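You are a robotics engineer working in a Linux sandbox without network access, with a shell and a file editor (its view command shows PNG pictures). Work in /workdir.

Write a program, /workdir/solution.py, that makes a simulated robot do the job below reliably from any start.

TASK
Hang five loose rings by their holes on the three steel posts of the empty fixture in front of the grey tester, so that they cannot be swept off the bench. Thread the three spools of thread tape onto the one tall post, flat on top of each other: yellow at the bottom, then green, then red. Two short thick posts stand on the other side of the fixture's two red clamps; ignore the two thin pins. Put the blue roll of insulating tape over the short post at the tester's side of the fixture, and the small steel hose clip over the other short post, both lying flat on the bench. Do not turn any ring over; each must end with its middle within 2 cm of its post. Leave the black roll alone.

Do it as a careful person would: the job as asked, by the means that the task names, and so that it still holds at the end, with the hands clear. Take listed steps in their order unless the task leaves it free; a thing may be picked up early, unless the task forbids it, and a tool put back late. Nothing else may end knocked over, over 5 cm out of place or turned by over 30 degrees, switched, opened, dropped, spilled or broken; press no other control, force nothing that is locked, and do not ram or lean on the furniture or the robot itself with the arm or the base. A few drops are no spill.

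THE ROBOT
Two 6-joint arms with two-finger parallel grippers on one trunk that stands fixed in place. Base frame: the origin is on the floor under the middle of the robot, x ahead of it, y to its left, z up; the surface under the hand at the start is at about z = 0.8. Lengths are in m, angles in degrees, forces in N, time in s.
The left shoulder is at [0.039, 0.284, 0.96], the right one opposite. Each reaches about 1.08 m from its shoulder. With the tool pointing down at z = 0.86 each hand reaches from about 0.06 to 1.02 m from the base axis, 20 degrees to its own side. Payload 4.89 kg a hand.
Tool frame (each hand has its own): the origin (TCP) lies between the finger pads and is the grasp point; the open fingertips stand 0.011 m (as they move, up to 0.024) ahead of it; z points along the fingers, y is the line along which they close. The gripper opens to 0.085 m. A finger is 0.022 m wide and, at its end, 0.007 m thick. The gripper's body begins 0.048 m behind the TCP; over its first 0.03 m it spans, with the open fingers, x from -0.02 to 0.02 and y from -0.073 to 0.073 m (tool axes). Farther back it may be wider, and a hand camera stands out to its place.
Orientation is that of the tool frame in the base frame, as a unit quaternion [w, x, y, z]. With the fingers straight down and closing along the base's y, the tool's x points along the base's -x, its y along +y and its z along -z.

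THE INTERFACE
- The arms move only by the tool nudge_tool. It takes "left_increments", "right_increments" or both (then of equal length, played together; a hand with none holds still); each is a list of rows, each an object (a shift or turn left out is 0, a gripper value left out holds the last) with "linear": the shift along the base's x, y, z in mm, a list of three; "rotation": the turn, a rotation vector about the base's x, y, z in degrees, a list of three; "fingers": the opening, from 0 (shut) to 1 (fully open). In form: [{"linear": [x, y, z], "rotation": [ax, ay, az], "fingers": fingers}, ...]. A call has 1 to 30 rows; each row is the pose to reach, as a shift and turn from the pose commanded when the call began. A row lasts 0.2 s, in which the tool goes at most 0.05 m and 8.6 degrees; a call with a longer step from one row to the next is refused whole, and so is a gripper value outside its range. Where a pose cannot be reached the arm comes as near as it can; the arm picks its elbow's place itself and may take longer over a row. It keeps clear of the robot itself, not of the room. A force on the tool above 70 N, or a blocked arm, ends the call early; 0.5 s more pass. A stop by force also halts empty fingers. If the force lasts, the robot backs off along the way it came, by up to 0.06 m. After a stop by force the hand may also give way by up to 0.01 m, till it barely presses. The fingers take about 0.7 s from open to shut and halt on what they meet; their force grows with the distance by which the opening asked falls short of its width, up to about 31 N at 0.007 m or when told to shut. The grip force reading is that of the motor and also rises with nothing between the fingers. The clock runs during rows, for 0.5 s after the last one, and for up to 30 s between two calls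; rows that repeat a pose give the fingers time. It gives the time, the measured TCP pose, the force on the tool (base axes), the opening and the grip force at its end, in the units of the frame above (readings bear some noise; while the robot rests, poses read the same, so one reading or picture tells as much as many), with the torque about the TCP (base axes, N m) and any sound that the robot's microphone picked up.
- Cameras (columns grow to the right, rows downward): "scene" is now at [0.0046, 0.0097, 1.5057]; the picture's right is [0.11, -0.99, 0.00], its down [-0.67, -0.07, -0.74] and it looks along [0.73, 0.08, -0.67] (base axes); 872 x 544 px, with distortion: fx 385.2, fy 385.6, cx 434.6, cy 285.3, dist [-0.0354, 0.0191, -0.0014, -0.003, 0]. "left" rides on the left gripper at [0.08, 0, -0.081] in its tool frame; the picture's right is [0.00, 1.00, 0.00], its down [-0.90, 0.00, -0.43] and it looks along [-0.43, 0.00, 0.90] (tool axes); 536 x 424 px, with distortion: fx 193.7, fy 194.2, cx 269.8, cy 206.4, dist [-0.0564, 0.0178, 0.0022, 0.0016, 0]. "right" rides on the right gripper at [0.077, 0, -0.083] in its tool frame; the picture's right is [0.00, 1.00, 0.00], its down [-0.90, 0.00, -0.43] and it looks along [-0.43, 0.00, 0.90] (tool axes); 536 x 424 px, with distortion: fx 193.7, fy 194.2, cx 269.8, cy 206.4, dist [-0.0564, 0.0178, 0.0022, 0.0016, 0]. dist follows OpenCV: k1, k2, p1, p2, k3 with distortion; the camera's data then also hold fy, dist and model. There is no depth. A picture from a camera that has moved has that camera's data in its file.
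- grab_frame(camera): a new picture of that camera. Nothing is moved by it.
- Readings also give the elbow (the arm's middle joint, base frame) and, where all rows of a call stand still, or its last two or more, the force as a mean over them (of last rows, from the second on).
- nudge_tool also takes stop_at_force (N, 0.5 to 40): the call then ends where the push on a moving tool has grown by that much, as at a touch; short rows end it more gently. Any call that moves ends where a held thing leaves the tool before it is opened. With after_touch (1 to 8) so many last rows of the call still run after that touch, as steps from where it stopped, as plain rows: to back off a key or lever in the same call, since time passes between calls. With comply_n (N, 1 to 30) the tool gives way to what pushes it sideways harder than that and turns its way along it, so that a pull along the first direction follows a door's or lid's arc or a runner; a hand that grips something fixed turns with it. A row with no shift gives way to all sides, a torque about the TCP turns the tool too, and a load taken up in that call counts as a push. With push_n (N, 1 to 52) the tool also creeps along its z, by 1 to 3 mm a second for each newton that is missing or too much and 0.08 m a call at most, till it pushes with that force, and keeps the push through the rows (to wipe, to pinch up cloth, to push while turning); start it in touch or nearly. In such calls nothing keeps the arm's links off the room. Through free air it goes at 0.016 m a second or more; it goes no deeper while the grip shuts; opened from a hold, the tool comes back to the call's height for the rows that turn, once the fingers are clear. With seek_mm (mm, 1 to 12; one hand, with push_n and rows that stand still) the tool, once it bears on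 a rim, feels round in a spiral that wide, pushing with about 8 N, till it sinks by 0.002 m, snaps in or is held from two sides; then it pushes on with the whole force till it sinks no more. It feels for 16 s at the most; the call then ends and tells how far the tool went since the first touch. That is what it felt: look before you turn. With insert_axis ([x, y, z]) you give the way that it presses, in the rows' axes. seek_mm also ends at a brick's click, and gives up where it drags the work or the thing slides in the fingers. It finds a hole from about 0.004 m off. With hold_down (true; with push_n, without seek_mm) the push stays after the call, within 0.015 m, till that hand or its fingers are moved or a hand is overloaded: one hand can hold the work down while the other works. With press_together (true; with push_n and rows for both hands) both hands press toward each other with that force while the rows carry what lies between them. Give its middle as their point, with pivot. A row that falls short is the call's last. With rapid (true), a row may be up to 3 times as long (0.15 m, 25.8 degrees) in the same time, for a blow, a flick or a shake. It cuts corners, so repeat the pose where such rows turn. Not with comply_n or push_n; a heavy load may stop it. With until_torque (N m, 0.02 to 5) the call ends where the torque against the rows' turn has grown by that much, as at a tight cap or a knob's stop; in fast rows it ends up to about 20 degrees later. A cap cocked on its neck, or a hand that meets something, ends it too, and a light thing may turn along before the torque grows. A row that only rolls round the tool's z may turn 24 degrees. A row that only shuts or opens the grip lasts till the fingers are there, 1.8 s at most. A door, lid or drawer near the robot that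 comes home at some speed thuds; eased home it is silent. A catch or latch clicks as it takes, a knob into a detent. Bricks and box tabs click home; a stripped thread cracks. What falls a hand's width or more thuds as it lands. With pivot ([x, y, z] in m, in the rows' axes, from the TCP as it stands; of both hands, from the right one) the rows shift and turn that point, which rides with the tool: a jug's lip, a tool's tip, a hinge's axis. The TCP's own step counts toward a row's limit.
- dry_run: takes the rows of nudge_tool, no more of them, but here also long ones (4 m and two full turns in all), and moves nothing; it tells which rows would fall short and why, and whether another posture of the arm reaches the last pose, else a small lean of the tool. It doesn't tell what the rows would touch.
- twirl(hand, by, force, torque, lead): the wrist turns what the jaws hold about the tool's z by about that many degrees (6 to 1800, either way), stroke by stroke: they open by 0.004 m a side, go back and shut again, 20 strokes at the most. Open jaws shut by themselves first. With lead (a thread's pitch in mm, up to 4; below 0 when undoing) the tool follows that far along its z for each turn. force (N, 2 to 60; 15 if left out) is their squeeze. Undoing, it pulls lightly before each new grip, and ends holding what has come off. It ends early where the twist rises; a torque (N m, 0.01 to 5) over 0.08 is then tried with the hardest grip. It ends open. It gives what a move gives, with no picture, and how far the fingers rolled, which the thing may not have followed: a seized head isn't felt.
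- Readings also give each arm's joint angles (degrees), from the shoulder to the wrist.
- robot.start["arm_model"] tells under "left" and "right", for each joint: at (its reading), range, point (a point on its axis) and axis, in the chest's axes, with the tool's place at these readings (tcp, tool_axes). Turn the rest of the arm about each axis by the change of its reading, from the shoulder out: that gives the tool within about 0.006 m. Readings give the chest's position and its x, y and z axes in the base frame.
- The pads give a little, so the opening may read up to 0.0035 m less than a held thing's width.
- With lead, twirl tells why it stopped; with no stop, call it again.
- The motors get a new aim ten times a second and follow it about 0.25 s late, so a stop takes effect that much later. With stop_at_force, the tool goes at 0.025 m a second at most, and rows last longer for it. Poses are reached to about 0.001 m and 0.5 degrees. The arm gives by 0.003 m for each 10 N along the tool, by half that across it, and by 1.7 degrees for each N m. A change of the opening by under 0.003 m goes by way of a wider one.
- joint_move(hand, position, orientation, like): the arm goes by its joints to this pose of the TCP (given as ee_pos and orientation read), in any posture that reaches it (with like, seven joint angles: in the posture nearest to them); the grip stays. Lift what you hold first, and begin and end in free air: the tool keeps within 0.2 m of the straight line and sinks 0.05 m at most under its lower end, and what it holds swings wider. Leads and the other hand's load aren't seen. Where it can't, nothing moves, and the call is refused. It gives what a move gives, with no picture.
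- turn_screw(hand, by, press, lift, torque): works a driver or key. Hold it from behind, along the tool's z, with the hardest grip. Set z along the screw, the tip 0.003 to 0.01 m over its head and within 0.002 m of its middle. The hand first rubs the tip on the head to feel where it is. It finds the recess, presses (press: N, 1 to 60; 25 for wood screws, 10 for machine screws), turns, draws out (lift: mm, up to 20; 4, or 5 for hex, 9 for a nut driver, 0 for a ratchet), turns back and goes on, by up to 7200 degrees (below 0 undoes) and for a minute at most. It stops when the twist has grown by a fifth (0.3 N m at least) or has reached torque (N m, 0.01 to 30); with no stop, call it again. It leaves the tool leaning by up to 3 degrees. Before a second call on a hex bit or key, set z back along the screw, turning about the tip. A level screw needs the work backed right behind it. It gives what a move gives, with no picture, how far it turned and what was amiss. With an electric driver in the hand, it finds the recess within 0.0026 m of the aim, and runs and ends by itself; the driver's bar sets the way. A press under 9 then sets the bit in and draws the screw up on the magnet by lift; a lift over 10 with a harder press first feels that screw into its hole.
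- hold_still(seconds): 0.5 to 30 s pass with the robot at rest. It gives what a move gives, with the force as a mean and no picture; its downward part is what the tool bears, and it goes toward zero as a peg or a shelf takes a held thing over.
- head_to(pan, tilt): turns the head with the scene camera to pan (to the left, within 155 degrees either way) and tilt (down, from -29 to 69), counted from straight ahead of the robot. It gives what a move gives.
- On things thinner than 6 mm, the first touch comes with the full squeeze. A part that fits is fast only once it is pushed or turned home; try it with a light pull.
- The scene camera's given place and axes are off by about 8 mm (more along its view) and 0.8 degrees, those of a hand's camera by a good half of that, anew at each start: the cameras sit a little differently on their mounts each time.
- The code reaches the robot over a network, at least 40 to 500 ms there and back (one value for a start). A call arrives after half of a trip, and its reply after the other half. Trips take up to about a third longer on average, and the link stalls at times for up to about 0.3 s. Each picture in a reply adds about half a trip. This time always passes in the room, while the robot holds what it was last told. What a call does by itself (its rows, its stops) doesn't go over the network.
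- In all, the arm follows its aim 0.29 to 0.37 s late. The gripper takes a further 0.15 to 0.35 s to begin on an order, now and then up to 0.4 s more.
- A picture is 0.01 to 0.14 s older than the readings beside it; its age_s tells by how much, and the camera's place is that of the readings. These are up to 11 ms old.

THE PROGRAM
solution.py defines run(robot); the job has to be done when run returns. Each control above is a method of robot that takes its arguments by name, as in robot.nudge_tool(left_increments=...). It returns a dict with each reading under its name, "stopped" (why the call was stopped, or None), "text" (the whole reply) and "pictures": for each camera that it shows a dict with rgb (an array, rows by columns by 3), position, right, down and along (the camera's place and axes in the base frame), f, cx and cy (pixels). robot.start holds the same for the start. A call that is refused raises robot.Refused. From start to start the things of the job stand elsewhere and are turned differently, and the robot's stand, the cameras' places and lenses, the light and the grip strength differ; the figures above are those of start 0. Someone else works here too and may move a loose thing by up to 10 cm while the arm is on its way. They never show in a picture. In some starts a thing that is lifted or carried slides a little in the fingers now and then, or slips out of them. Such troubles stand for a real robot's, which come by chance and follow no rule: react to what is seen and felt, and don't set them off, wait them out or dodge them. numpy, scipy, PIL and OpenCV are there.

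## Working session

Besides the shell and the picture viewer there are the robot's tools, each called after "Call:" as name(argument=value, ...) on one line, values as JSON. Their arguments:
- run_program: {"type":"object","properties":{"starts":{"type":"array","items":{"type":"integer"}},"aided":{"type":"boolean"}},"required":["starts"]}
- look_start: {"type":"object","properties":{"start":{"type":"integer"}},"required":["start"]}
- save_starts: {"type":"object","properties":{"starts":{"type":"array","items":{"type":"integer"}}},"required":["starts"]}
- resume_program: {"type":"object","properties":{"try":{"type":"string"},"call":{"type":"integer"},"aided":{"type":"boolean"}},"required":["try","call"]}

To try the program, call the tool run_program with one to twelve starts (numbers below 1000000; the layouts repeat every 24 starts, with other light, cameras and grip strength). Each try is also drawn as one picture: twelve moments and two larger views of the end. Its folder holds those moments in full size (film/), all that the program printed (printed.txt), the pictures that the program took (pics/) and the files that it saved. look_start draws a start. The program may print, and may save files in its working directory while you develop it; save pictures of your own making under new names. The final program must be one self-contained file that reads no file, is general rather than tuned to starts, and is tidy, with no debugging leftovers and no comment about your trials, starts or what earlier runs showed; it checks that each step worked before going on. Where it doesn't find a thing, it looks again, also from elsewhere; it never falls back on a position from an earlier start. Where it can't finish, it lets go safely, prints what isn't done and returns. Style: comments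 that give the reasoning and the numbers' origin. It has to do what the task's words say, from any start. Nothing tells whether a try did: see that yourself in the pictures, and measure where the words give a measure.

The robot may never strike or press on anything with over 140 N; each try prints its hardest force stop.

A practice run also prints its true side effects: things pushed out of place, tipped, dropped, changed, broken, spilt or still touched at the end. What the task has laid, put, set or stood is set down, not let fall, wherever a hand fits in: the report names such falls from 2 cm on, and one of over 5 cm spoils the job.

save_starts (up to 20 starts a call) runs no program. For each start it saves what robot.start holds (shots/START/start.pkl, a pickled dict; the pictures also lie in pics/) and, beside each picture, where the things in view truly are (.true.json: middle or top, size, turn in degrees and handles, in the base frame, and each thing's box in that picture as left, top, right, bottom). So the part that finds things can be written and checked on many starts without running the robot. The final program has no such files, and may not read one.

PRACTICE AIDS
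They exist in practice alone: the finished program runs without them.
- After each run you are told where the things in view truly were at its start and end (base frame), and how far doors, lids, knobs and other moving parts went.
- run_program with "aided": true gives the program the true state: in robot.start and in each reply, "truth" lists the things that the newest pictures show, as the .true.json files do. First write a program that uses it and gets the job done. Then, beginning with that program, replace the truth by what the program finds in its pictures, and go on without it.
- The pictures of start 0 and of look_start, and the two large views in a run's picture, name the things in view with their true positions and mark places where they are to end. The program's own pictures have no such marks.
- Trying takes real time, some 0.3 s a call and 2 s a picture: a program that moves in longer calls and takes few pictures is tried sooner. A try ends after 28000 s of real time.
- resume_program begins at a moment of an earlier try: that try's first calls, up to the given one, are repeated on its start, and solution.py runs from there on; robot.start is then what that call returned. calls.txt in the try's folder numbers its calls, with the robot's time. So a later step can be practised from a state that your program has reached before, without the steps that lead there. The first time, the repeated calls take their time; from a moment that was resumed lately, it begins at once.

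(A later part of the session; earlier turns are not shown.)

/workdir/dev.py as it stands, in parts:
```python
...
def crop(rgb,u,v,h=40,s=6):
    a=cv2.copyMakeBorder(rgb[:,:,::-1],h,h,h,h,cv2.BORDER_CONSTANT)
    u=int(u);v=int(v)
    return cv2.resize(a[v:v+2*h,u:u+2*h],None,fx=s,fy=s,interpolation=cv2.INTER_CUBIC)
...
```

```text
truly, at the end (base frame, m): hose clip middle [0.713, -0.003, 0.804], turned 160.0 degrees; blue bench top top [0.86, 0.07, 0.8], turned -90.0 degrees; insulating tape middle [0.804, -0.003, 0.809], turned 52.0 degrees; thread tape spool middle [0.74, 0.147, 0.807], turned 64.0 degrees; thread tape spool middle [0.74, 0.147, 0.822], turned -87.0 degrees; thread tape spool middle [0.739, 0.147, 0.837], turned -114.0 degrees; red pump lead middle [0.427, 0.671, 0.806]; black pump lead middle [0.433, 0.675, 0.806]; long brass hose barb middle [0.596, -0.443, 0.851], turned 90.0 degrees; loose switch pump outlet elbow middle [0.603, -0.414, 0.851], turned to 0.0 degrees (shut 0.0, open -90.0); bay five pump connector middle [0.54, 0.649, 0.807], turned -13.0 degrees; insulating tape middle [0.52, 0.347, 0.809], turned -90.0 degrees; bay five front clamp lever middle [0.36, 0.811, 0.857], turned to -0.0 degrees (shut 0.0, open 42.0); loose bypass pump outlet elbow middle [0.603, 0.321, 0.851], turned to 0.0 degrees (shut 0.0, open -90.0); bay five front clamp arm middle [0.388, 0.811, 0.824], turned to 0.0 degrees (shut 0.0, open 80.0); pressure switch pump middle [0.442, 0.842, 0.847], turned 90.0 degrees
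truly, parts that move: loose bypass pump inlet elbow turns from 0 (shut) to -90 (open) degrees: 0 at the start, 0 to 0 on the way, 0 at the end; loose bypass pump outlet elbow turns from 0 (shut) to -90 (open) degrees: 0 at the start, 0 to 0 on the way, 0 at the end; test front clamp lever turns from 0 (shut) to 42 (open) degrees: 42 at the start, 42 to 42 on the way, 42 at the end; test front clamp arm turns from 0 (shut) to 80 (open) degrees: 80 at the start, 80 to 80 on the way, 80 at the end; loose switch pump outlet elbow turns from 0 (shut) to -90 (open) degrees: 0 at the start, 0 to 0 on the way, 0 at the end; test rear clamp arm turns from 0 (shut) to 80 (open) degrees: 80 at the start, 80 to 80 on the way, 80 at the end; test rear clamp lever turns from 0 (shut) to 42 (open) degrees: 42 at the start, 42 to 42 on the way, 42 at the end; pump run switch turns from -18 (shut) to 18 (open) degrees: -18 at the start, -18 to -18 on the way, -18 at the end
All five rings hang on their posts.

start 2416: the program ran to its end; ended at 598 s after 190 calls; force stops 0; side effects: none; picture: runs/019_start2416/film.png
truly, at the start (base frame, m): hose clip middle [0.791, -0.114, 0.804], turned -93.0 degrees; blue bench top top [0.91, 0.12, 0.8], turned -90.0 degrees; insulating tape middle [0.587, -0.14, 0.809], turned -85.0 degrees; thread tape spool middle [0.519, 0.093, 0.807], turned -89.0 degrees; thread tape spool middle [0.499, -0.034, 0.807], turned -51.0 degrees; thread tape spool middle [0.694, 0.036, 0.807], turned -24.0 degrees; loose bypass pump outlet elbow middle [0.653, 0.371, 0.851], turned to 0.0 degrees (shut 0.0, open -90.0); loose bypass pump inlet elbow middle [0.777, 0.371, 0.851], turned to 0.0 degrees (shut 0.0, open -90.0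); bypass pump middle [0.715, 0.455, 0.847], turned -90.0 degrees; insulating tape middle [0.57, 0.206, 0.809], turned -90.0 degrees; test front clamp lever middle [0.695, 0.1, 0.851], turned to 42.0 degrees (shut 0.0, open 42.0); loose bypass pump connector middle [0.823, 0.408, 0.807], turned -86.0 degrees; pressure switch pump middle [0.714, -0.291, 0.847], turned -90.0 degrees; test front clamp arm middle [0.737, 0.1, 0.845], turned to 80.0 degrees (shut 0.0, open 80.0); loose switch pump outlet elbow middle [0.653, -0.364, 0.851], turned to 0.0 degrees (shut 0.0, open -90.0); long brass hose barb middle [0.646, -0.393, 0.851], turned 90.0 degrees
truly, at the end (base frame, m): hose clip middle [0.767, 0.045, 0.804], turned -99.0 degrees; blue bench top top [0.91, 0.12, 0.8], turned -90.0 degrees; insulating tape middle [0.854, 0.048, 0.809], turned -64.0 degrees; thread tape spool middle [0.789, 0.199, 0.807], turned -89.0 degrees; thread tape spool middle [0.79, 0.197, 0.822], turned -50.0 degrees; thread tape spool middle [0.789, 0.198, 0.837], turned -23.0 degrees; red pump lead middle [0.477, 0.721, 0.806]; black pump lead middle [0.483, 0.725, 0.806]; long brass hose barb middle [0.646, -0.393, 0.851], turned 90.0 degrees; loose bypass pump outlet elbow middle [0.653, 0.371, 0.851], turned to 0.0 degrees (shut 0.0, open -90.0); bay five pump connector middle [0.59, 0.699, 0.807], turned -13.0 degrees; loose switch pump outlet elbow middle [0.653, -0.364, 0.851], turned to 0.0 degrees (shut 0.0, open -90.0); bay five front clamp lever middle [0.41, 0.861, 0.857], turned to -0.0 degrees (shut 0.0, open 42.0)
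truly, parts that move: loose bypass pump outlet elbow turns from 0 (shut) to -90 (open) degrees: 0 at the start, 0 to 0 on the way, 0 at the end; loose bypass pump inlet elbow turns from 0 (shut) to -90 (open) degrees: 0 at the start, 0 to 0 on the way, 0 at the end; test front clamp lever turns from 0 (shut) to 42 (open) degrees: 42 at the start, 42 to 42 on the way, 42 at the end; test front clamp arm turns from 0 (shut) to 80 (open) degrees: 80 at the start, 80 to 80 on the way, 80 at the end; loose switch pump outlet elbow turns from 0 (shut) to -90 (open) degrees: 0 at the start, 0 to 0 on the way, 0 at the end; test rear clamp arm turns from 0 (shut) to 80 (open) degrees: 80 at the start, 80 to 80 on the way, 80 at the end; test rear clamp lever turns from 0 (shut) to 42 (open) degrees: 42 at the start, 42 to 42 on the way, 42 at the end; vent button slides from 0 (shut) to 2 (open) mm: -0 at the start, -0 to -0 on the way, -0 at the end
All five rings hang on their posts.

start 2417: the program ran to its end; ended at 607 s after 189 calls; force stops 0; side effects: none; picture: runs/019_start2417/film.png
truly, at the start (base frame, m): hose clip middle [0.762, -0.062, 0.804], turned -22.0 degrees; blue bench top top [0.96, 0.07, 0.8], turned -90.0 degrees; insulating tape middle [0.641, -0.182, 0.809], turned 167.0 degrees; thread tape spool middle [0.494, 0.095, 0.807], turned -125.0 degrees; thread tape spool middle [0.614, -0.076, 0.807], turned 109.0 degrees; thread tape spool middle [0.69, -0.007, 0.807], turned -90.0 degrees; pressure switch pump middle [0.764, -0.341, 0.847], turned -90.0 degrees; loose switch pump outlet elbow middle [0.703, -0.414, 0.851], turned to 0.0 degrees (shut 0.0, open -90.0); long brass hose barb middle [0.696, -0.443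, 0.851], turned 90.0 degrees; insulating tape middle [0.62, 0.153, 0.809], turned -90.0 degrees; loose switch pump inlet elbow middle [0.827, -0.414, 0.851], turned to 0.0 degrees (shut 0.0, open -90.0); loose bypass pump outlet elbow middle [0.703, 0.321, 0.851], turned to 0.0 degrees (shut 0.0, open -90.0); red pump lead middle [0.839, -0.253, 0.806]; black pump lead middle [0.842, -0.247, 0.806]; long brass hose barb middle [0.834, -0.443, 0.851], turned 90.0 degrees; loose switch pump connector middle [0.873, -0.377, 0.807], turned -86.0 degrees
truly, at the end (base frame, m): hose clip middle [0.817, -0.005, 0.804], turned -100.0 degrees; blue bench top top [0.96, 0.07, 0.8], turned -90.0 degrees; insulating tape middle [0.904, -0.002, 0.809], turned -173.0 degrees; thread tape spool middle [0.838, 0.148, 0.807], turned -124.0 degrees; thread tape spool middle [0.839, 0.148, 0.822], turned 106.0 degrees; thread tape spool middle [0.839, 0.147, 0.837], turned -89.0 degrees; red pump lead middle [0.527, 0.671, 0.806]; black pump lead middle [0.533, 0.675, 0.806]; bay five front clamp lever middle [0.46, 0.811, 0.857], turned to -0.0 degrees (shut 0.0, open 42.0); bay five front clamp arm middle [0.488, 0.811, 0.824], turned to 0.0 degrees (shut 0.0, open 80.0); long brass hose barb middle [0.696, -0.443, 0.851], turned 90.0 degrees; bay five pump connector middle [0.64, 0.649, 0.807], turned -13.0 degrees; loose switch pump outlet elbow middle [0.703, -0.414, 0.851], turned to 0.0 degrees (shut 0.0, open -90.0)
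truly, parts that move: loose switch pump outlet elbow turns from 0 (shut) to -90 (open) degrees: 0 at the start, 0 to 0 on the way, 0 at the end; loose switch pump inlet elbow turns from 0 (shut) to -90 (open) degrees: 0 at the start, 0 to 0 on the way, 0 at the end; loose bypass pump outlet elbow turns from 0 (shut) to -90 (open) degrees: 0 at the start, 0 to 0 on the way, 0 at the end; test front clamp lever turns from 0 (shut) to 42 (open) degrees: 42 at the start, 42 to 42 on the way, 42 at the end; test front clamp arm turns from 0 (shut) to 80 (open) degrees: 80 at the start, 80 to 80 on the way, 80 at the end; loose bypass pump inlet elbow turns from 0 (shut) to -90 (open) degrees: 0 at the start, 0 to 0 on the way, 0 at the end; test rear clamp arm turns from 0 (shut) to 80 (open) degrees: 80 at the start, 80 to 80 on the way, 80 at the end; test rear clamp lever turns from 0 (shut) to 42 (open) degrees: 42 at the start, 42 to 42 on the way, 42 at the end
All five rings hang on their posts.

start 2418: the program ran to its end; ended at 593 s after 189 calls; force stops 0; side effects: none; picture: runs/019_start2418/film.png
truly, at the start (base frame, m): hose clip middle [0.617, -0.128, 0.804], turned -8.0 degrees; blue bench top top [0.91, 0.02, 0.8], turned -90.0 degrees; insulating tape middle [0.545, -0.139, 0.809], turned 112.0 degrees; thread tape spool middle [0.507, 0.143, 0.807], turned 24.0 degrees; thread tape spool middle [0.496, -0.021, 0.807], turned -97.0 degrees; thread tape spool middle [0.624, 0.046, 0.807], turned -13.0 degrees; loose bypass pump outlet elbow middle [0.653, 0.271, 0.851], turned to 0.0 degrees (shut 0.0, open -90.0); bypass pump middle [0.715, 0.355, 0.847], turned -90.0 degrees; loose bypass pump inlet elbow middle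 [0.777, 0.271, 0.851], turned to 0.0 degrees (shut 0.0, open -90.0); insulating tape middle [0.57, 0.268, 0.809], turned -90.0 degrees; pressure switch pump middle [0.714, -0.391, 0.847], turned -90.0 degrees; loose switch pump outlet elbow middle [0.653, -0.464, 0.851], turned to 0.0 degrees (shut 0.0, open -90.0); long brass hose barb middle [0.646, -0.493, 0.851], turned 90.0 degrees; loose bypass pump connector middle [0.823, 0.308, 0.807], turned -86.0 degrees; test front clamp lever middle [0.695, 0.0, 0.851], turned to 42.0 degrees (shut 0.0, open 42.0); red pump lead middle [0.789, 0.432, 0.806]
truly, at the end (base frame, m): hose clip middle [0.767, -0.055, 0.804], turned -99.0 degrees; blue bench top top [0.91, 0.02, 0.8], turned -90.0 degrees; insulating tape middle [0.853, -0.053, 0.809], turned 142.0 degrees; thread tape spool middle [0.789, 0.097, 0.807], turned 18.0 degrees; thread tape spool middle [0.789, 0.096, 0.822], turned -84.0 degrees; thread tape spool middle [0.789, 0.098, 0.837], turned -19.0 degrees; red pump lead middle [0.477, 0.621, 0.806]; black pump lead middle [0.483, 0.625, 0.806]; bay five front clamp lever middle [0.41, 0.761, 0.857], turned to -0.0 degrees (shut 0.0, open 42.0); bay five front clamp arm middle [0.438, 0.761, 0.824], turned to 0.0 degrees (shut 0.0, open 80.0); long brass hose barb middle [0.646, -0.493, 0.851], turned 90.0 degrees; bay five pump connector middle [0.59, 0.599, 0.807], turned -13.0 degrees; loose switch pump outlet elbow middle [0.653, -0.464, 0.851], turned to 0.0 degrees (shut 0.0, open -90.0); pressure switch pump middle [0.492, 0.792, 0.847], turned 90.0 degrees; bay five rear clamp lever middle [0.574, 0.761, 0.857], turned to -0.0 degrees (shut 0.0, open 42.0); bay five rear clamp arm middle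 [0.547, 0.761, 0.824], turned to 0.0 degrees (shut 0.0, open 80.0)
truly, parts that move: loose bypass pump outlet elbow turns from 0 (shut) to -90 (open) degrees: 0 at the start, 0 to 0 on the way, 0 at the end; loose bypass pump inlet elbow turns from 0 (shut) to -90 (open) degrees: 0 at the start, 0 to 0 on the way, 0 at the end; loose switch pump outlet elbow turns from 0 (shut) to -90 (open) degrees: 0 at the start, 0 to 0 on the way, 0 at the end; test front clamp lever turns from 0 (shut) to 42 (open) degrees: 42 at the start, 42 to 42 on the way, 42 at the end; test front clamp arm turns from 0 (shut) to 80 (open) degrees: 80 at the start, 80 to 80 on the way, 80 at the end; test rear clamp arm turns from 0 (shut) to 80 (open) degrees: 80 at the start, 80 to 80 on the way, 80 at the end; test rear clamp lever turns from 0 (shut) to 42 (open) degrees: 42 at the start, 42 to 42 on the way, 42 at the end; voltage dial turns from 0 (shut) to 240 (open) degrees: 0 at the start, 0 to 0 on the way, 0 at the end
All five rings hang on their posts.

start 2419: the program ran to its end; ended at 695 s after 198 calls; force stops 0; side effects: none; picture: runs/019_start2419/film.png
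truly, at the start (base frame, m): hose clip middle [0.611, -0.008, 0.804], turned -49.0 degrees; blue bench top top [0.91, 0.02, 0.8], turned -90.0 degrees; insulating tape middle [0.516, -0.163, 0.809], turned -90.0 degrees; thread tape spool middle [0.381, 0.104, 0.807], turned 180.0 degrees; thread tape spool middle [0.38, -0.042, 0.807], turned -101.0 degrees; thread tape spool middle [0.545, 0.0, 0.807], turned -90.0 degrees; pressure switch pump middle [0.714, -0.391, 0.847], turned -90.0 degrees; red pump lead middle [0.789, -0.303, 0.806]; black pump lead middle [0.792, -0.297, 0.806]; loose switch pump outlet elbow middle [0.653, -0.464, 0.851], turned to 0.0 degrees (shut 0.0, open -90.0); loose bypass pump outlet elbow middle [0.653, 0.271, 0.851], turned to 0.0 degrees (shut 0.0, open -90.0); insulating tape middle [0.475, 0.16, 0.809], turned -90.0 degrees; long brass hose barb middle [0.646, -0.493, 0.851], turned 90.0 degrees; loose switch pump inlet elbow middle [0.777, -0.464, 0.851], turned to 0.0 degrees (shut 0.0, open -90.0); test front clamp lever middle [0.695, 0.0, 0.851], turned to 42.0 degrees (shut 0.0, open 42.0); green suction coupling middle [0.895, -0.232, 0.811], turned 4.0 degrees
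truly, at the end (base frame, m): hose clip middle [0.766, -0.055, 0.804], turned -101.0 degrees; blue bench top top [0.91, 0.02, 0.8], turned -90.0 degrees; insulating tape middle [0.853, -0.053, 0.809], turned -57.0 degrees; thread tape spool middle [0.789, 0.097, 0.807], turned -180.0 degrees; thread tape spool middle [0.789, 0.098, 0.822], turned -100.0 degrees; thread tape spool middle [0.79, 0.098, 0.837], turned -91.0 degrees; red pump lead middle [0.477, 0.621, 0.806]; black pump lead middle [0.483, 0.625, 0.806]; bay five front clamp arm middle [0.438, 0.761, 0.824], turned to 0.0 degrees (shut 0.0, open 80.0); long brass hose barb middle [0.646, -0.493, 0.851], turned 90.0 degrees; bay five pump connector middle [0.59, 0.599, 0.807], turned -13.0 degrees; pressure switch pump middle [0.492, 0.792, 0.847], turned 90.0 degrees; loose switch pump outlet elbow middle [0.653, -0.464, 0.851], turned to 0.0 degrees (shut 0.0, open -90.0); bay five rear clamp lever middle [0.574, 0.761, 0.857], turned to -0.0 degrees (shut 0.0, open 42.0); bay five rear clamp arm middle [0.547, 0.761, 0.824], turned to 0.0 degrees (shut 0.0, open 80.0)
truly, parts that move: loose switch pump outlet elbow turns from 0 (shut) to -90 (open) degrees: 0 at the start, 0 to 0 on the way, 0 at the end; loose bypass pump outlet elbow turns from 0 (shut) to -90 (open) degrees: 0 at the start, 0 to 0 on the way, 0 at the end; loose switch pump inlet elbow turns from 0 (shut) to -90 (open) degrees: 0 at the start, 0 to 0 on the way, 0 at the end; test front clamp lever turns from 0 (shut) to 42 (open) degrees: 42 at the start, 42 to 42 on the way, 42 at the end; loose bypass pump inlet elbow turns from 0 (shut) to -90 (open) degrees: 0 at the start, 0 to 0 on the way, 0 at the end; test front clamp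 arm turns from 0 (shut) to 80 (open) degrees: 80 at the start, 80 to 80 on the way, 80 at the end; test rear clamp arm turns from 0 (shut) to 80 (open) degrees: 80 at the start, 80 to 80 on the way, 80 at the end; test rear clamp lever turns from 0 (shut) to 42 (open) degrees: 42 at the start, 42 to 42 on the way, 42 at the end
All five rings hang on their posts.

start 2420: the program ran to its end; ended at 664 s after 190 calls; force stops 0; side effects: none; picture: runs/019_start2420/film.png
truly, at the start (base frame, m): hose clip middle [0.602, -0.16, 0.804], turned -71.0 degrees; blue bench top top [0.86, 0.02, 0.8], turned -90.0 degrees; insulating tape middle [0.413, -0.238, 0.809], turned 163.0 degrees; thread tape spool middle [0.423, 0.032, 0.807], turned -157.0 degrees; thread tape spool middle [0.347, -0.112, 0.807], turned 18.0 degrees; thread tape spool middle [0.498, 0.0, 0.807], turned -90.0 degrees; loose bypass pump outlet elbow middle [0.603, 0.271, 0.851], turned to 0.0 degrees (shut 0.0, open -90.0); test front clamp lever middle [0.645, 0.0, 0.851], turned to 42.0 degrees (shut 0.0, open 42.0); insulating tape middle [0.428, 0.16, 0.809], turned -90.0 degrees; test front clamp arm middle [0.687, 0.0, 0.845], turned to 80.0 degrees (shut 0.0, open 80.0); pressure switch pump middle [0.664, -0.391, 0.847], turned -90.0 degrees; loose switch pump outlet elbow middle [0.603, -0.464, 0.851], turned to 0.0 degrees (shut 0.0, open -90.0); loose bypass pump inlet elbow middle [0.727, 0.271, 0.851], turned to 0.0 degrees (shut 0.0, open -90.0); long brass hose barb middle [0.596, -0.493, 0.851], turned 90.0 degrees; bypass pump middle [0.665, 0.355, 0.847], turned -90.0 degrees; red pump lead middle [0.739, -0.303, 0.806]
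truly, at the end (base frame, m): hose clip middle [0.717, -0.056, 0.804], turned -100.0 degrees; blue bench top top [0.86, 0.02, 0.8], turned -90.0 degrees; insulating tape middle [0.803, -0.054, 0.809], turned -167.0 degrees; thread tape spool middle [0.74, 0.096, 0.807], turned -157.0 degrees; thread tape spool middle [0.738, 0.097, 0.822], turned 18.0 degrees; thread tape spool middle [0.738, 0.097, 0.837], turned -89.0 degrees; red pump lead middle [0.427, 0.621, 0.806]; black pump lead middle [0.433, 0.625, 0.806]; long brass hose barb middle [0.596, -0.493, 0.851], turned 90.0 degrees; loose switch pump outlet elbow middle [0.603, -0.464, 0.851], turned to 0.0 degrees (shut 0.0, open -90.0); bay five pump connector middle [0.54, 0.599, 0.807], turned -13.0 degrees; pressure switch pump middle [0.442, 0.792, 0.847], turned 90.0 degrees; bay five rear clamp lever middle [0.524, 0.761, 0.857], turned to -0.0 degrees (shut 0.0, open 42.0); bay five rear clamp arm middle [0.497, 0.761, 0.824], turned to 0.0 degrees (shut 0.0, open 80.0); red switch wire middle [0.5, 0.792, 0.829]; pressure switch pump middle [0.664, -0.391, 0.847], turned -90.0 degrees
truly, parts that move: loose bypass pump outlet elbow turns from 0 (shut) to -90 (open) degrees: 0 at the start, 0 to 0 on the way, 0 at the end; test front clamp lever turns from 0 (shut) to 42 (open) degrees: 42 at the start, 42 to 42 on the way, 42 at the end; test front clamp arm turns from 0 (shut) to 80 (open) degrees: 80 at the start, 80 to 80 on the way, 80 at the end; loose switch pump outlet elbow turns from 0 (shut) to -90 (open) degrees: 0 at the start, 0 to 0 on the way, 0 at the end; loose bypass pump inlet elbow turns from 0 (shut) to -90 (open) degrees: 0 at the start, 0 to 0 on the way, 0 at the end; test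 rear clamp arm turns from 0 (shut) to 80 (open) degrees: 80 at the start, 80 to 80 on the way, 80 at the end; test rear clamp lever turns from 0 (shut) to 42 (open) degrees: 42 at the start, 42 to 42 on the way, 42 at the end; voltage dial turns from 0 (shut) to 240 (open) degrees: 0 at the start, 0 to 0 on the way, 0 at the end
All five rings hang on their posts.

start 2421: the program ran to its end; ended at 663 s after 194 calls; force stops 0; side effects: none; picture: runs/019_start2421/film.png
truly, at the start (base frame, m): hose clip middle [0.617, -0.178, 0.804], turned -79.0 degrees; blue bench top top [0.86, 0.07, 0.8], turned -90.0 degrees; insulating tape middle [0.452, -0.235, 0.809], turned -62.0 degrees; thread tape spool middle [0.403, 0.07, 0.807], turned 29.0 degrees; thread tape spool middle [0.463, -0.082, 0.807], turned 40.0 degrees; thread tape spool middle [0.587, -0.045, 0.807], turned 100.0 degrees; loose switch pump outlet elbow middle [0.603, -0.414, 0.851], turned to 0.0 degrees (shut 0.0, open -90.0); long brass hose barb middle [0.596, -0.443, 0.851], turned 90.0 degrees; pressure switch pump middle [0.664, -0.341, 0.847], turned -90.0 degrees; loose switch pump inlet elbow middle [0.727, -0.414, 0.851], turned to 0.0 degrees (shut 0.0, open -90.0); loose bypass pump outlet elbow middle [0.603, 0.321, 0.851], turned to 0.0 degrees (shut 0.0, open -90.0); long brass hose barb middle [0.734, -0.443, 0.851], turned 90.0 degrees; loose bypass pump inlet elbow middle [0.727, 0.321, 0.851], turned to 0.0 degrees (shut 0.0, open -90.0); bypass pump middle [0.665, 0.405, 0.847], turned -90.0 degrees; red pump lead middle [0.739, -0.253, 0.806]; black pump lead middle [0.742, -0.247, 0.806]
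truly, at the end (base frame, m): hose clip middle [0.717, -0.005, 0.804], turned -100.0 degrees; blue bench top top [0.86, 0.07, 0.8], turned -90.0 degrees; insulating tape middle [0.804, -0.003, 0.809], turned -33.0 degrees; thread tape spool middle [0.74, 0.147, 0.807], turned 28.0 degrees; thread tape spool middle [0.74, 0.148, 0.822], turned 41.0 degrees; thread tape spool middle [0.741, 0.147, 0.837], turned 101.0 degrees; red pump lead middle [0.427, 0.671, 0.806]; black pump lead middle [0.433, 0.675, 0.806]; long brass hose barb middle [0.596, -0.443, 0.851], turned 90.0 degrees; loose switch pump outlet elbow middle [0.603, -0.414, 0.851], turned to 0.0 degrees (shut 0.0, open -90.0); bay five pump connector middle [0.54, 0.649, 0.807], turned -13.0 degrees; loose bypass pump outlet elbow middle [0.603, 0.321, 0.851], turned to 0.0 degrees (shut 0.0, open -90.0); pressure switch pump middle [0.442, 0.842, 0.847], turned 90.0 degrees; bay five rear clamp lever middle [0.524, 0.811, 0.857], turned to -0.0 degrees (shut 0.0, open 42.0); bypass pump middle [0.665, 0.405, 0.847], turned -90.0 degrees; bay five rear clamp arm middle [0.497, 0.811, 0.824], turned to 0.0 degrees (shut 0.0, open 80.0)
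truly, parts that move: loose switch pump outlet elbow turns from 0 (shut) to -90 (open) degrees: 0 at the start, 0 to 0 on the way, 0 at the end; loose switch pump inlet elbow turns from 0 (shut) to -90 (open) degrees: 0 at the start, 0 to 0 on the way, 0 at the end; loose bypass pump outlet elbow turns from 0 (shut) to -90 (open) degrees: 0 at the start, 0 to 0 on the way, 0 at the end; loose bypass pump inlet elbow turns from 0 (shut) to -90 (open) degrees: 0 at the start, 0 to 0 on the way, 0 at the end; test front clamp lever turns from 0 (shut) to 42 (open) degrees: 42 at the start, 42 to 42 on the way, 42 at the end; test front clamp arm turns from 0 (shut) to 80 (open) degrees: 80 at the start, 80 to 80 on the way, 80 at the end; test rear clamp arm turns from 0 (shut) to 80 (open) degrees: 80 at the start, 80 to 80 on the way, 80 at the end; test rear clamp lever turns from 0 (shut) to 42 (open) degrees: 42 at the start, 42 to 42 on the way, 42 at the end
All five rings hang on their posts.

start 2422: the program ran to its end; ended at 687 s after 193 calls; force stops 0; side effects: none; picture: runs/019_start2422/film.png
truly, at the start (base frame, m): hose clip middle [0.637, -0.17, 0.804], turned -122.0 degrees; blue bench top top [0.91, 0.07, 0.8], turned -90.0 degrees; insulating tape middle [0.499, -0.193, 0.809], turned 130.0 degrees; thread tape spool middle [0.437, 0.036, 0.807], turned -25.0 degrees; thread tape spool middle [0.433, -0.068, 0.807], turned 1.0 degrees; thread tape spool middle [0.628, 0.0, 0.807], turned 134.0 degrees; loose bypass pump outlet elbow middle [0.653, 0.321, 0.851], turned to 0.0 degrees (shut 0.0, open -90.0); loose bypass pump inlet elbow middle [0.777, 0.321, 0.851], turned to 0.0 degrees (shut 0.0, open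 -90.0); bypass pump middle [0.715, 0.405, 0.847], turned -90.0 degrees; loose switch pump outlet elbow middle [0.653, -0.414, 0.851], turned to 0.0 degrees (shut 0.0, open -90.0); insulating tape middle [0.57, 0.136, 0.809], turned -90.0 degrees; long brass hose barb middle [0.646, -0.443, 0.851], turned 90.0 degrees; pressure switch pump middle [0.714, -0.341, 0.847], turned -90.0 degrees; loose bypass pump connector middle [0.823, 0.358, 0.807], turned -86.0 degrees; test front clamp lever middle [0.695, 0.05, 0.851], turned to 42.0 degrees (shut 0.0, open 42.0); test front clamp arm middle [0.737, 0.05, 0.845], turned to 80.0 degrees (shut 0.0, open 80.0)
truly, at the end (base frame, m): hose clip middle [0.767, -0.006, 0.804], turned -100.0 degrees; blue bench top top [0.91, 0.07, 0.8], turned -90.0 degrees; insulating tape middle [0.854, -0.003, 0.809], turned 161.0 degrees; thread tape spool middle [0.789, 0.147, 0.807], turned -26.0 degrees; thread tape spool middle [0.79, 0.147, 0.822], turned 2.0 degrees; thread tape spool middle [0.79, 0.147, 0.837], turned 135.0 degrees; red pump lead middle [0.477, 0.671, 0.806]; black pump lead middle [0.483, 0.675, 0.806]; bay five front clamp lever middle [0.41, 0.812, 0.857], turned to -0.0 degrees (shut 0.0, open 42.0); long brass hose barb middle [0.646, -0.443, 0.851], turned 90.0 degrees; bay five pump connector middle [0.59, 0.649, 0.807], turned -13.0 degrees; loose switch pump outlet elbow middle [0.653, -0.414, 0.851], turned to 0.0 degrees (shut 0.0, open -90.0); bay five front clamp arm middle [0.437, 0.812, 0.824], turned to 0.0 degrees (shut 0.0, open 80.0); pressure switch pump middle [0.492, 0.842, 0.847], turned 90.0 degrees; loose bypass pump outlet elbow middle [0.653, 0.321, 0.851], turned to 0.0 degrees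 (shut 0.0, open -90.0); bay five rear clamp lever middle [0.574, 0.812, 0.857], turned to -0.0 degrees (shut 0.0, open 42.0)
truly, parts that move: loose bypass pump outlet elbow turns from 0 (shut) to -90 (open) degrees: 0 at the start, 0 to 0 on the way, 0 at the end; loose bypass pump inlet elbow turns from 0 (shut) to -90 (open) degrees: 0 at the start, 0 to 0 on the way, 0 at the end; loose switch pump outlet elbow turns from 0 (shut) to -90 (open) degrees: 0 at the start, 0 to 0 on the way, 0 at the end; test front clamp lever turns from 0 (shut) to 42 (open) degrees: 42 at the start, 42 to 42 on the way, 42 at the end; test front clamp arm turns from 0 (shut) to 80 (open) degrees: 80 at the start, 80 to 80 on the way, 80 at the end; test rear clamp arm turns from 0 (shut) to 80 (open) degrees: 80 at the start, 80 to 80 on the way, 80 at the end; test rear clamp lever turns from 0 (shut) to 42 (open) degrees: 42 at the start, 42 to 42 on the way, 42 at the end; pump run switch turns from -18 (shut) to 18 (open) degrees: -18 at the start, -18 to -18 on the way, -18 at the end
All five rings hang on their posts.

start 2423: the program ran to its end; ended at 715 s after 227 calls; force stops 0; side effects: none; picture: runs/019_start2423/film.png
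truly, at the start (base frame, m): hose clip middle [0.692, -0.202, 0.804], turned -91.0 degrees; blue bench top top [0.91, 0.07, 0.8], turned -90.0 degrees; insulating tape middle [0.568, -0.288, 0.809], turned 15.0 degrees; thread tape spool middle [0.509, -0.017, 0.807], turned 139.0 degrees; thread tape spool middle [0.454, -0.149, 0.807], turned 8.0 degrees; thread tape spool middle [0.64, -0.048, 0.807], turned -90.0 degrees; loose switch pump outlet elbow middle [0.653, -0.414, 0.851], turned to 0.0 degrees (shut 0.0, open -90.0); long brass hose barb middle [0.646, -0.443, 0.851], turned 90.0 degrees; pressure switch pump middle [0.714, -0.341, 0.847], turned -90.0 degrees; loose switch pump inlet elbow middle [0.777, -0.414, 0.851], turned to 0.0 degrees (shut 0.0, open -90.0); long brass hose barb middle [0.784, -0.443, 0.851], turned 90.0 degrees; loose switch pump connector middle [0.823, -0.377, 0.807], turned -86.0 degrees; red pump lead middle [0.789, -0.253, 0.806]; black pump lead middle [0.792, -0.247, 0.806]; insulating tape middle [0.57, 0.112, 0.809], turned -90.0 degrees; test front clamp lever middle [0.695, 0.05, 0.851], turned to 42.0 degrees (shut 0.0, open 42.0)
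truly, at the end (base frame, m): hose clip middle [0.767, -0.005, 0.804], turned -90.0 degrees; blue bench top top [0.91, 0.07, 0.8], turned -90.0 degrees; insulating tape middle [0.853, -0.003, 0.809], turned 46.0 degrees; thread tape spool middle [0.788, 0.148, 0.807], turned 142.0 degrees; thread tape spool middle [0.789, 0.147, 0.822], turned 2.0 degrees; thread tape spool middle [0.789, 0.147, 0.837], turned -90.0 degrees; red pump lead middle [0.477, 0.671, 0.806]; black pump lead middle [0.483, 0.675, 0.806]; long brass hose barb middle [0.646, -0.443, 0.851], turned 90.0 degrees; bay five pump connector middle [0.59, 0.649, 0.807], turned -13.0 degrees; loose switch pump outlet elbow middle [0.653, -0.414, 0.851], turned to 0.0 degrees (shut 0.0, open -90.0); pressure switch pump middle [0.492, 0.842, 0.847], turned 90.0 degrees; loose bypass pump outlet elbow middle [0.653, 0.321, 0.851], turned to 0.0 degrees (shut 0.0, open -90.0); bay five rear clamp lever middle [0.574, 0.812, 0.857], turned to -0.0 degrees (shut 0.0, open 42.0)
truly, parts that move: loose switch pump outlet elbow turns from 0 (shut) to -90 (open) degrees: 0 at the start, 0 to 0 on the way, 0 at the end; loose switch pump inlet elbow turns from 0 (shut) to -90 (open) degrees: 0 at the start, 0 to 0 on the way, 0 at the end; test front clamp lever turns from 0 (shut) to 42 (open) degrees: 42 at the start, 42 to 42 on the way, 42 at the end; loose bypass pump outlet elbow turns from 0 (shut) to -90 (open) degrees: 0 at the start, 0 to 0 on the way, 0 at the end; test front clamp arm turns from 0 (shut) to 80 (open) degrees: 80 at the start, 80 to 80 on the way, 80 at the end; loose bypass pump inlet elbow turns from 0 (shut) to -90 (open) degrees: 0 at the start, 0 to 0 on the way, 0 at the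 end; test rear clamp arm turns from 0 (shut) to 80 (open) degrees: 80 at the start, 80 to 80 on the way, 80 at the end; test rear clamp lever turns from 0 (shut) to 42 (open) degrees: 42 at the start, 42 to 42 on the way, 42 at the end
Trouble: the green spool left the fingers.
Trouble: the green spool left the fingers.
Trouble: the hose clip left the fingers.
All five rings hang on their posts.
```

```bash
cd /workdir && cat > endpics.py <<'E'
import sys,glob
from PIL import Image, ImageDraw
ds=sorted(glob.glob('runs/%s_*'%sys.argv[1])); W,H=400,200
o=Image.new('RGB',(W*4,H*6))
for i,d in enumerate(ds):
    l=sorted(glob.glob(d+'/pics/*_left.png'))[-1]; r=sorted(glob.glob(d+'/pics/*_right.png'))[-1]
    for k,f in enumerate((l,r)):
        m=Image.open(f).crop((120,110,420,260)).resize((W,H),Image.LANCZOS); ImageDraw.Draw(m).text((4,4),d[9:],fill='white')
        o.paste(m,(W*(2*(i%2)+k),H*(i//2)))
o.save('o.png')
E
python3 endpics.py 019
```

```text
(no output)
```

View /workdir/o.png

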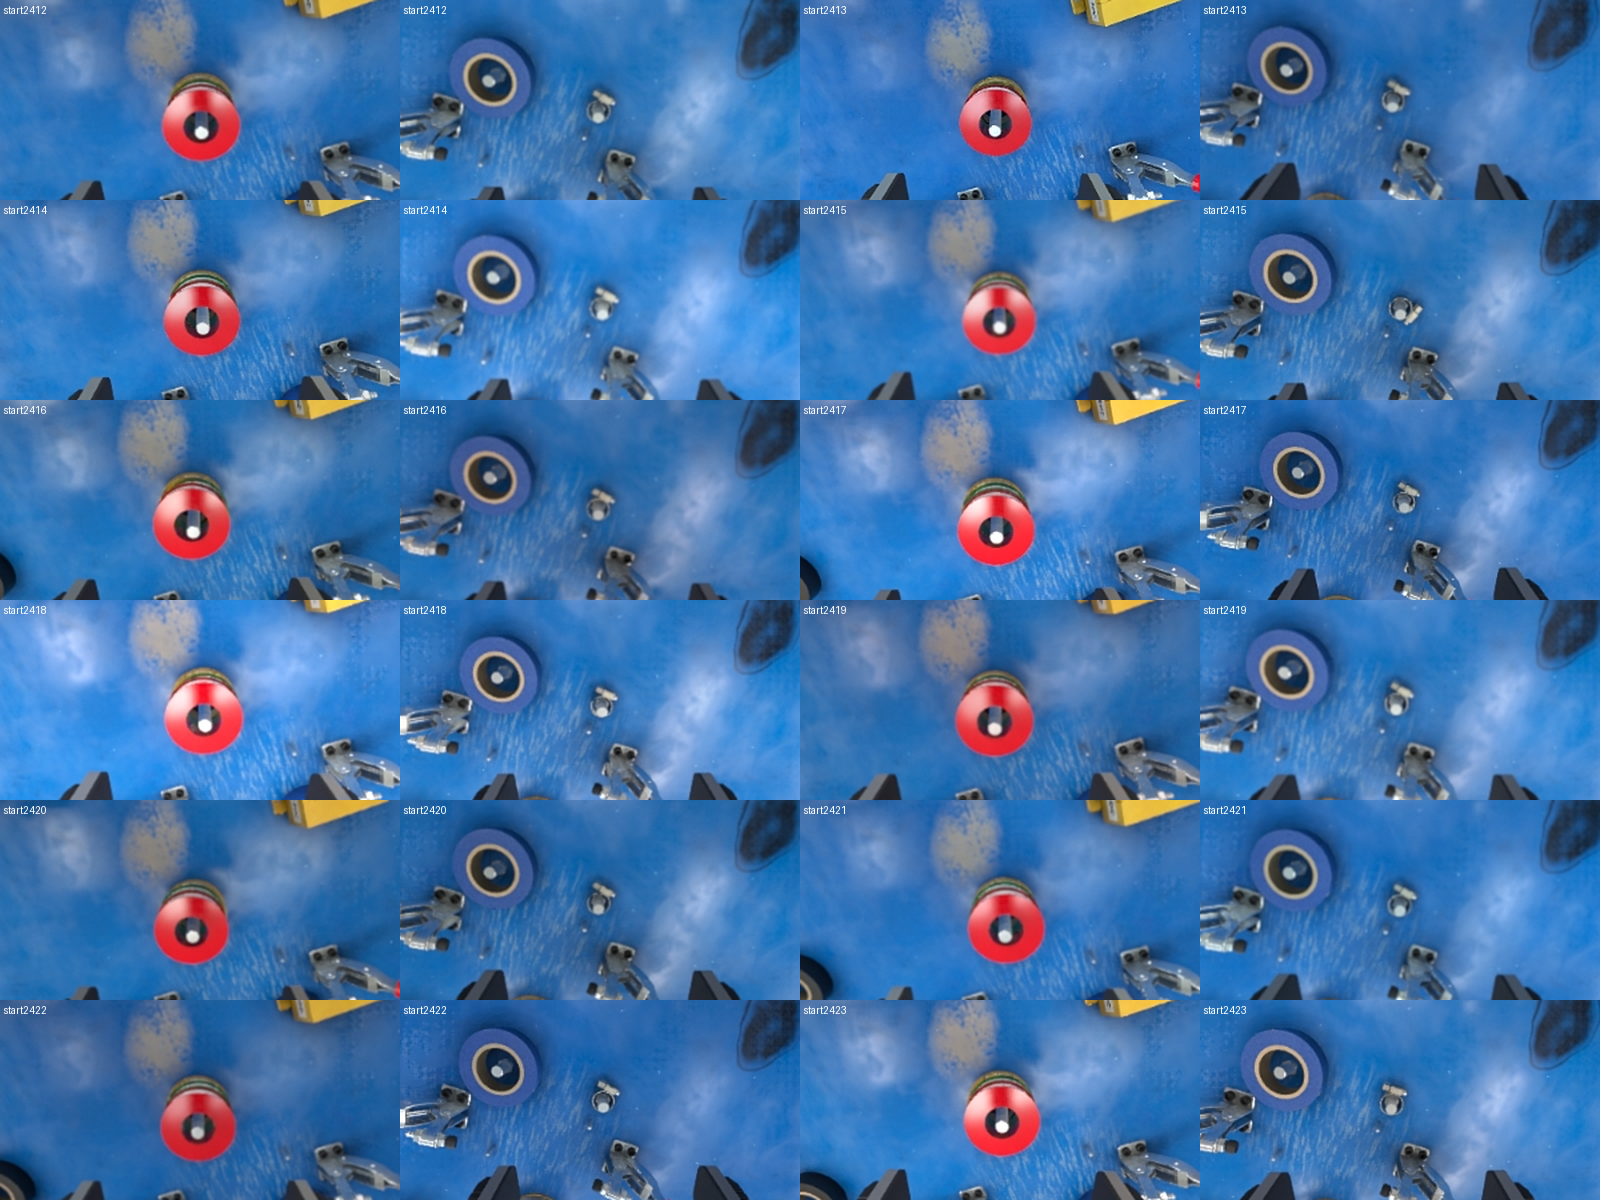

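```bash
cd /workdir && md5sum solution.py && wc -l solution.py && ls && cat endpics.py
```

```text
47773567477b1f72ea1bed9ad83e3dd0  solution.py
1387 solution.py
build.sh
c1.txt
c4.txt
cal2.py
cal3.py
cal_test.py
chk.py
clamp_test.py
cov_012_start41_1.pkl
cov_012_start41_4.pkl
dev.py
e1.py
e2.py
e3.py
e4.py
e5.py
ed.py
endpics.py
grip_test.py
lib.py
o.png
o2.png
off1.py
pics
post_test.py
runs
shots
show.sh
solution.py
solution_v1.py
solution_v4.py
src
src_v1
src_v2
src_v3
src_v4
start0
t1.py
t10.py
t11.py
t12.py
t13.py
t2.py
t20.py
t21.py
t22.py
t23.py
t24.py
t25.py
t26.py
t27.py
t28.py
t3.py
t4.py
t5.py
t6.py
t7.py
t8.py
t9.py
v
import sys,glob
from PIL import Image, ImageDraw
ds=sorted(glob.glob('runs/%s_*'%sys.argv[1])); W,H=400,200
o=Image.new('RGB',(W*4,H*6))
for i,d in enumerate(ds):
    l=sorted(glob.glob(d+'/pics/*_left.png'))[-1]; r=sorted(glob.glob(d+'/pics/*_right.png'))[-1]
    for k,f in enumerate((l,r)):
        m=Image.open(f).crop((120,110,420,260)).resize((W,H),Image.LANCZOS); ImageDraw.Draw(m).text((4,4),d[9:],fill='white')
        o.paste(m,(W*(2*(i%2)+k),H*(i//2)))
o.save('o.png')
```

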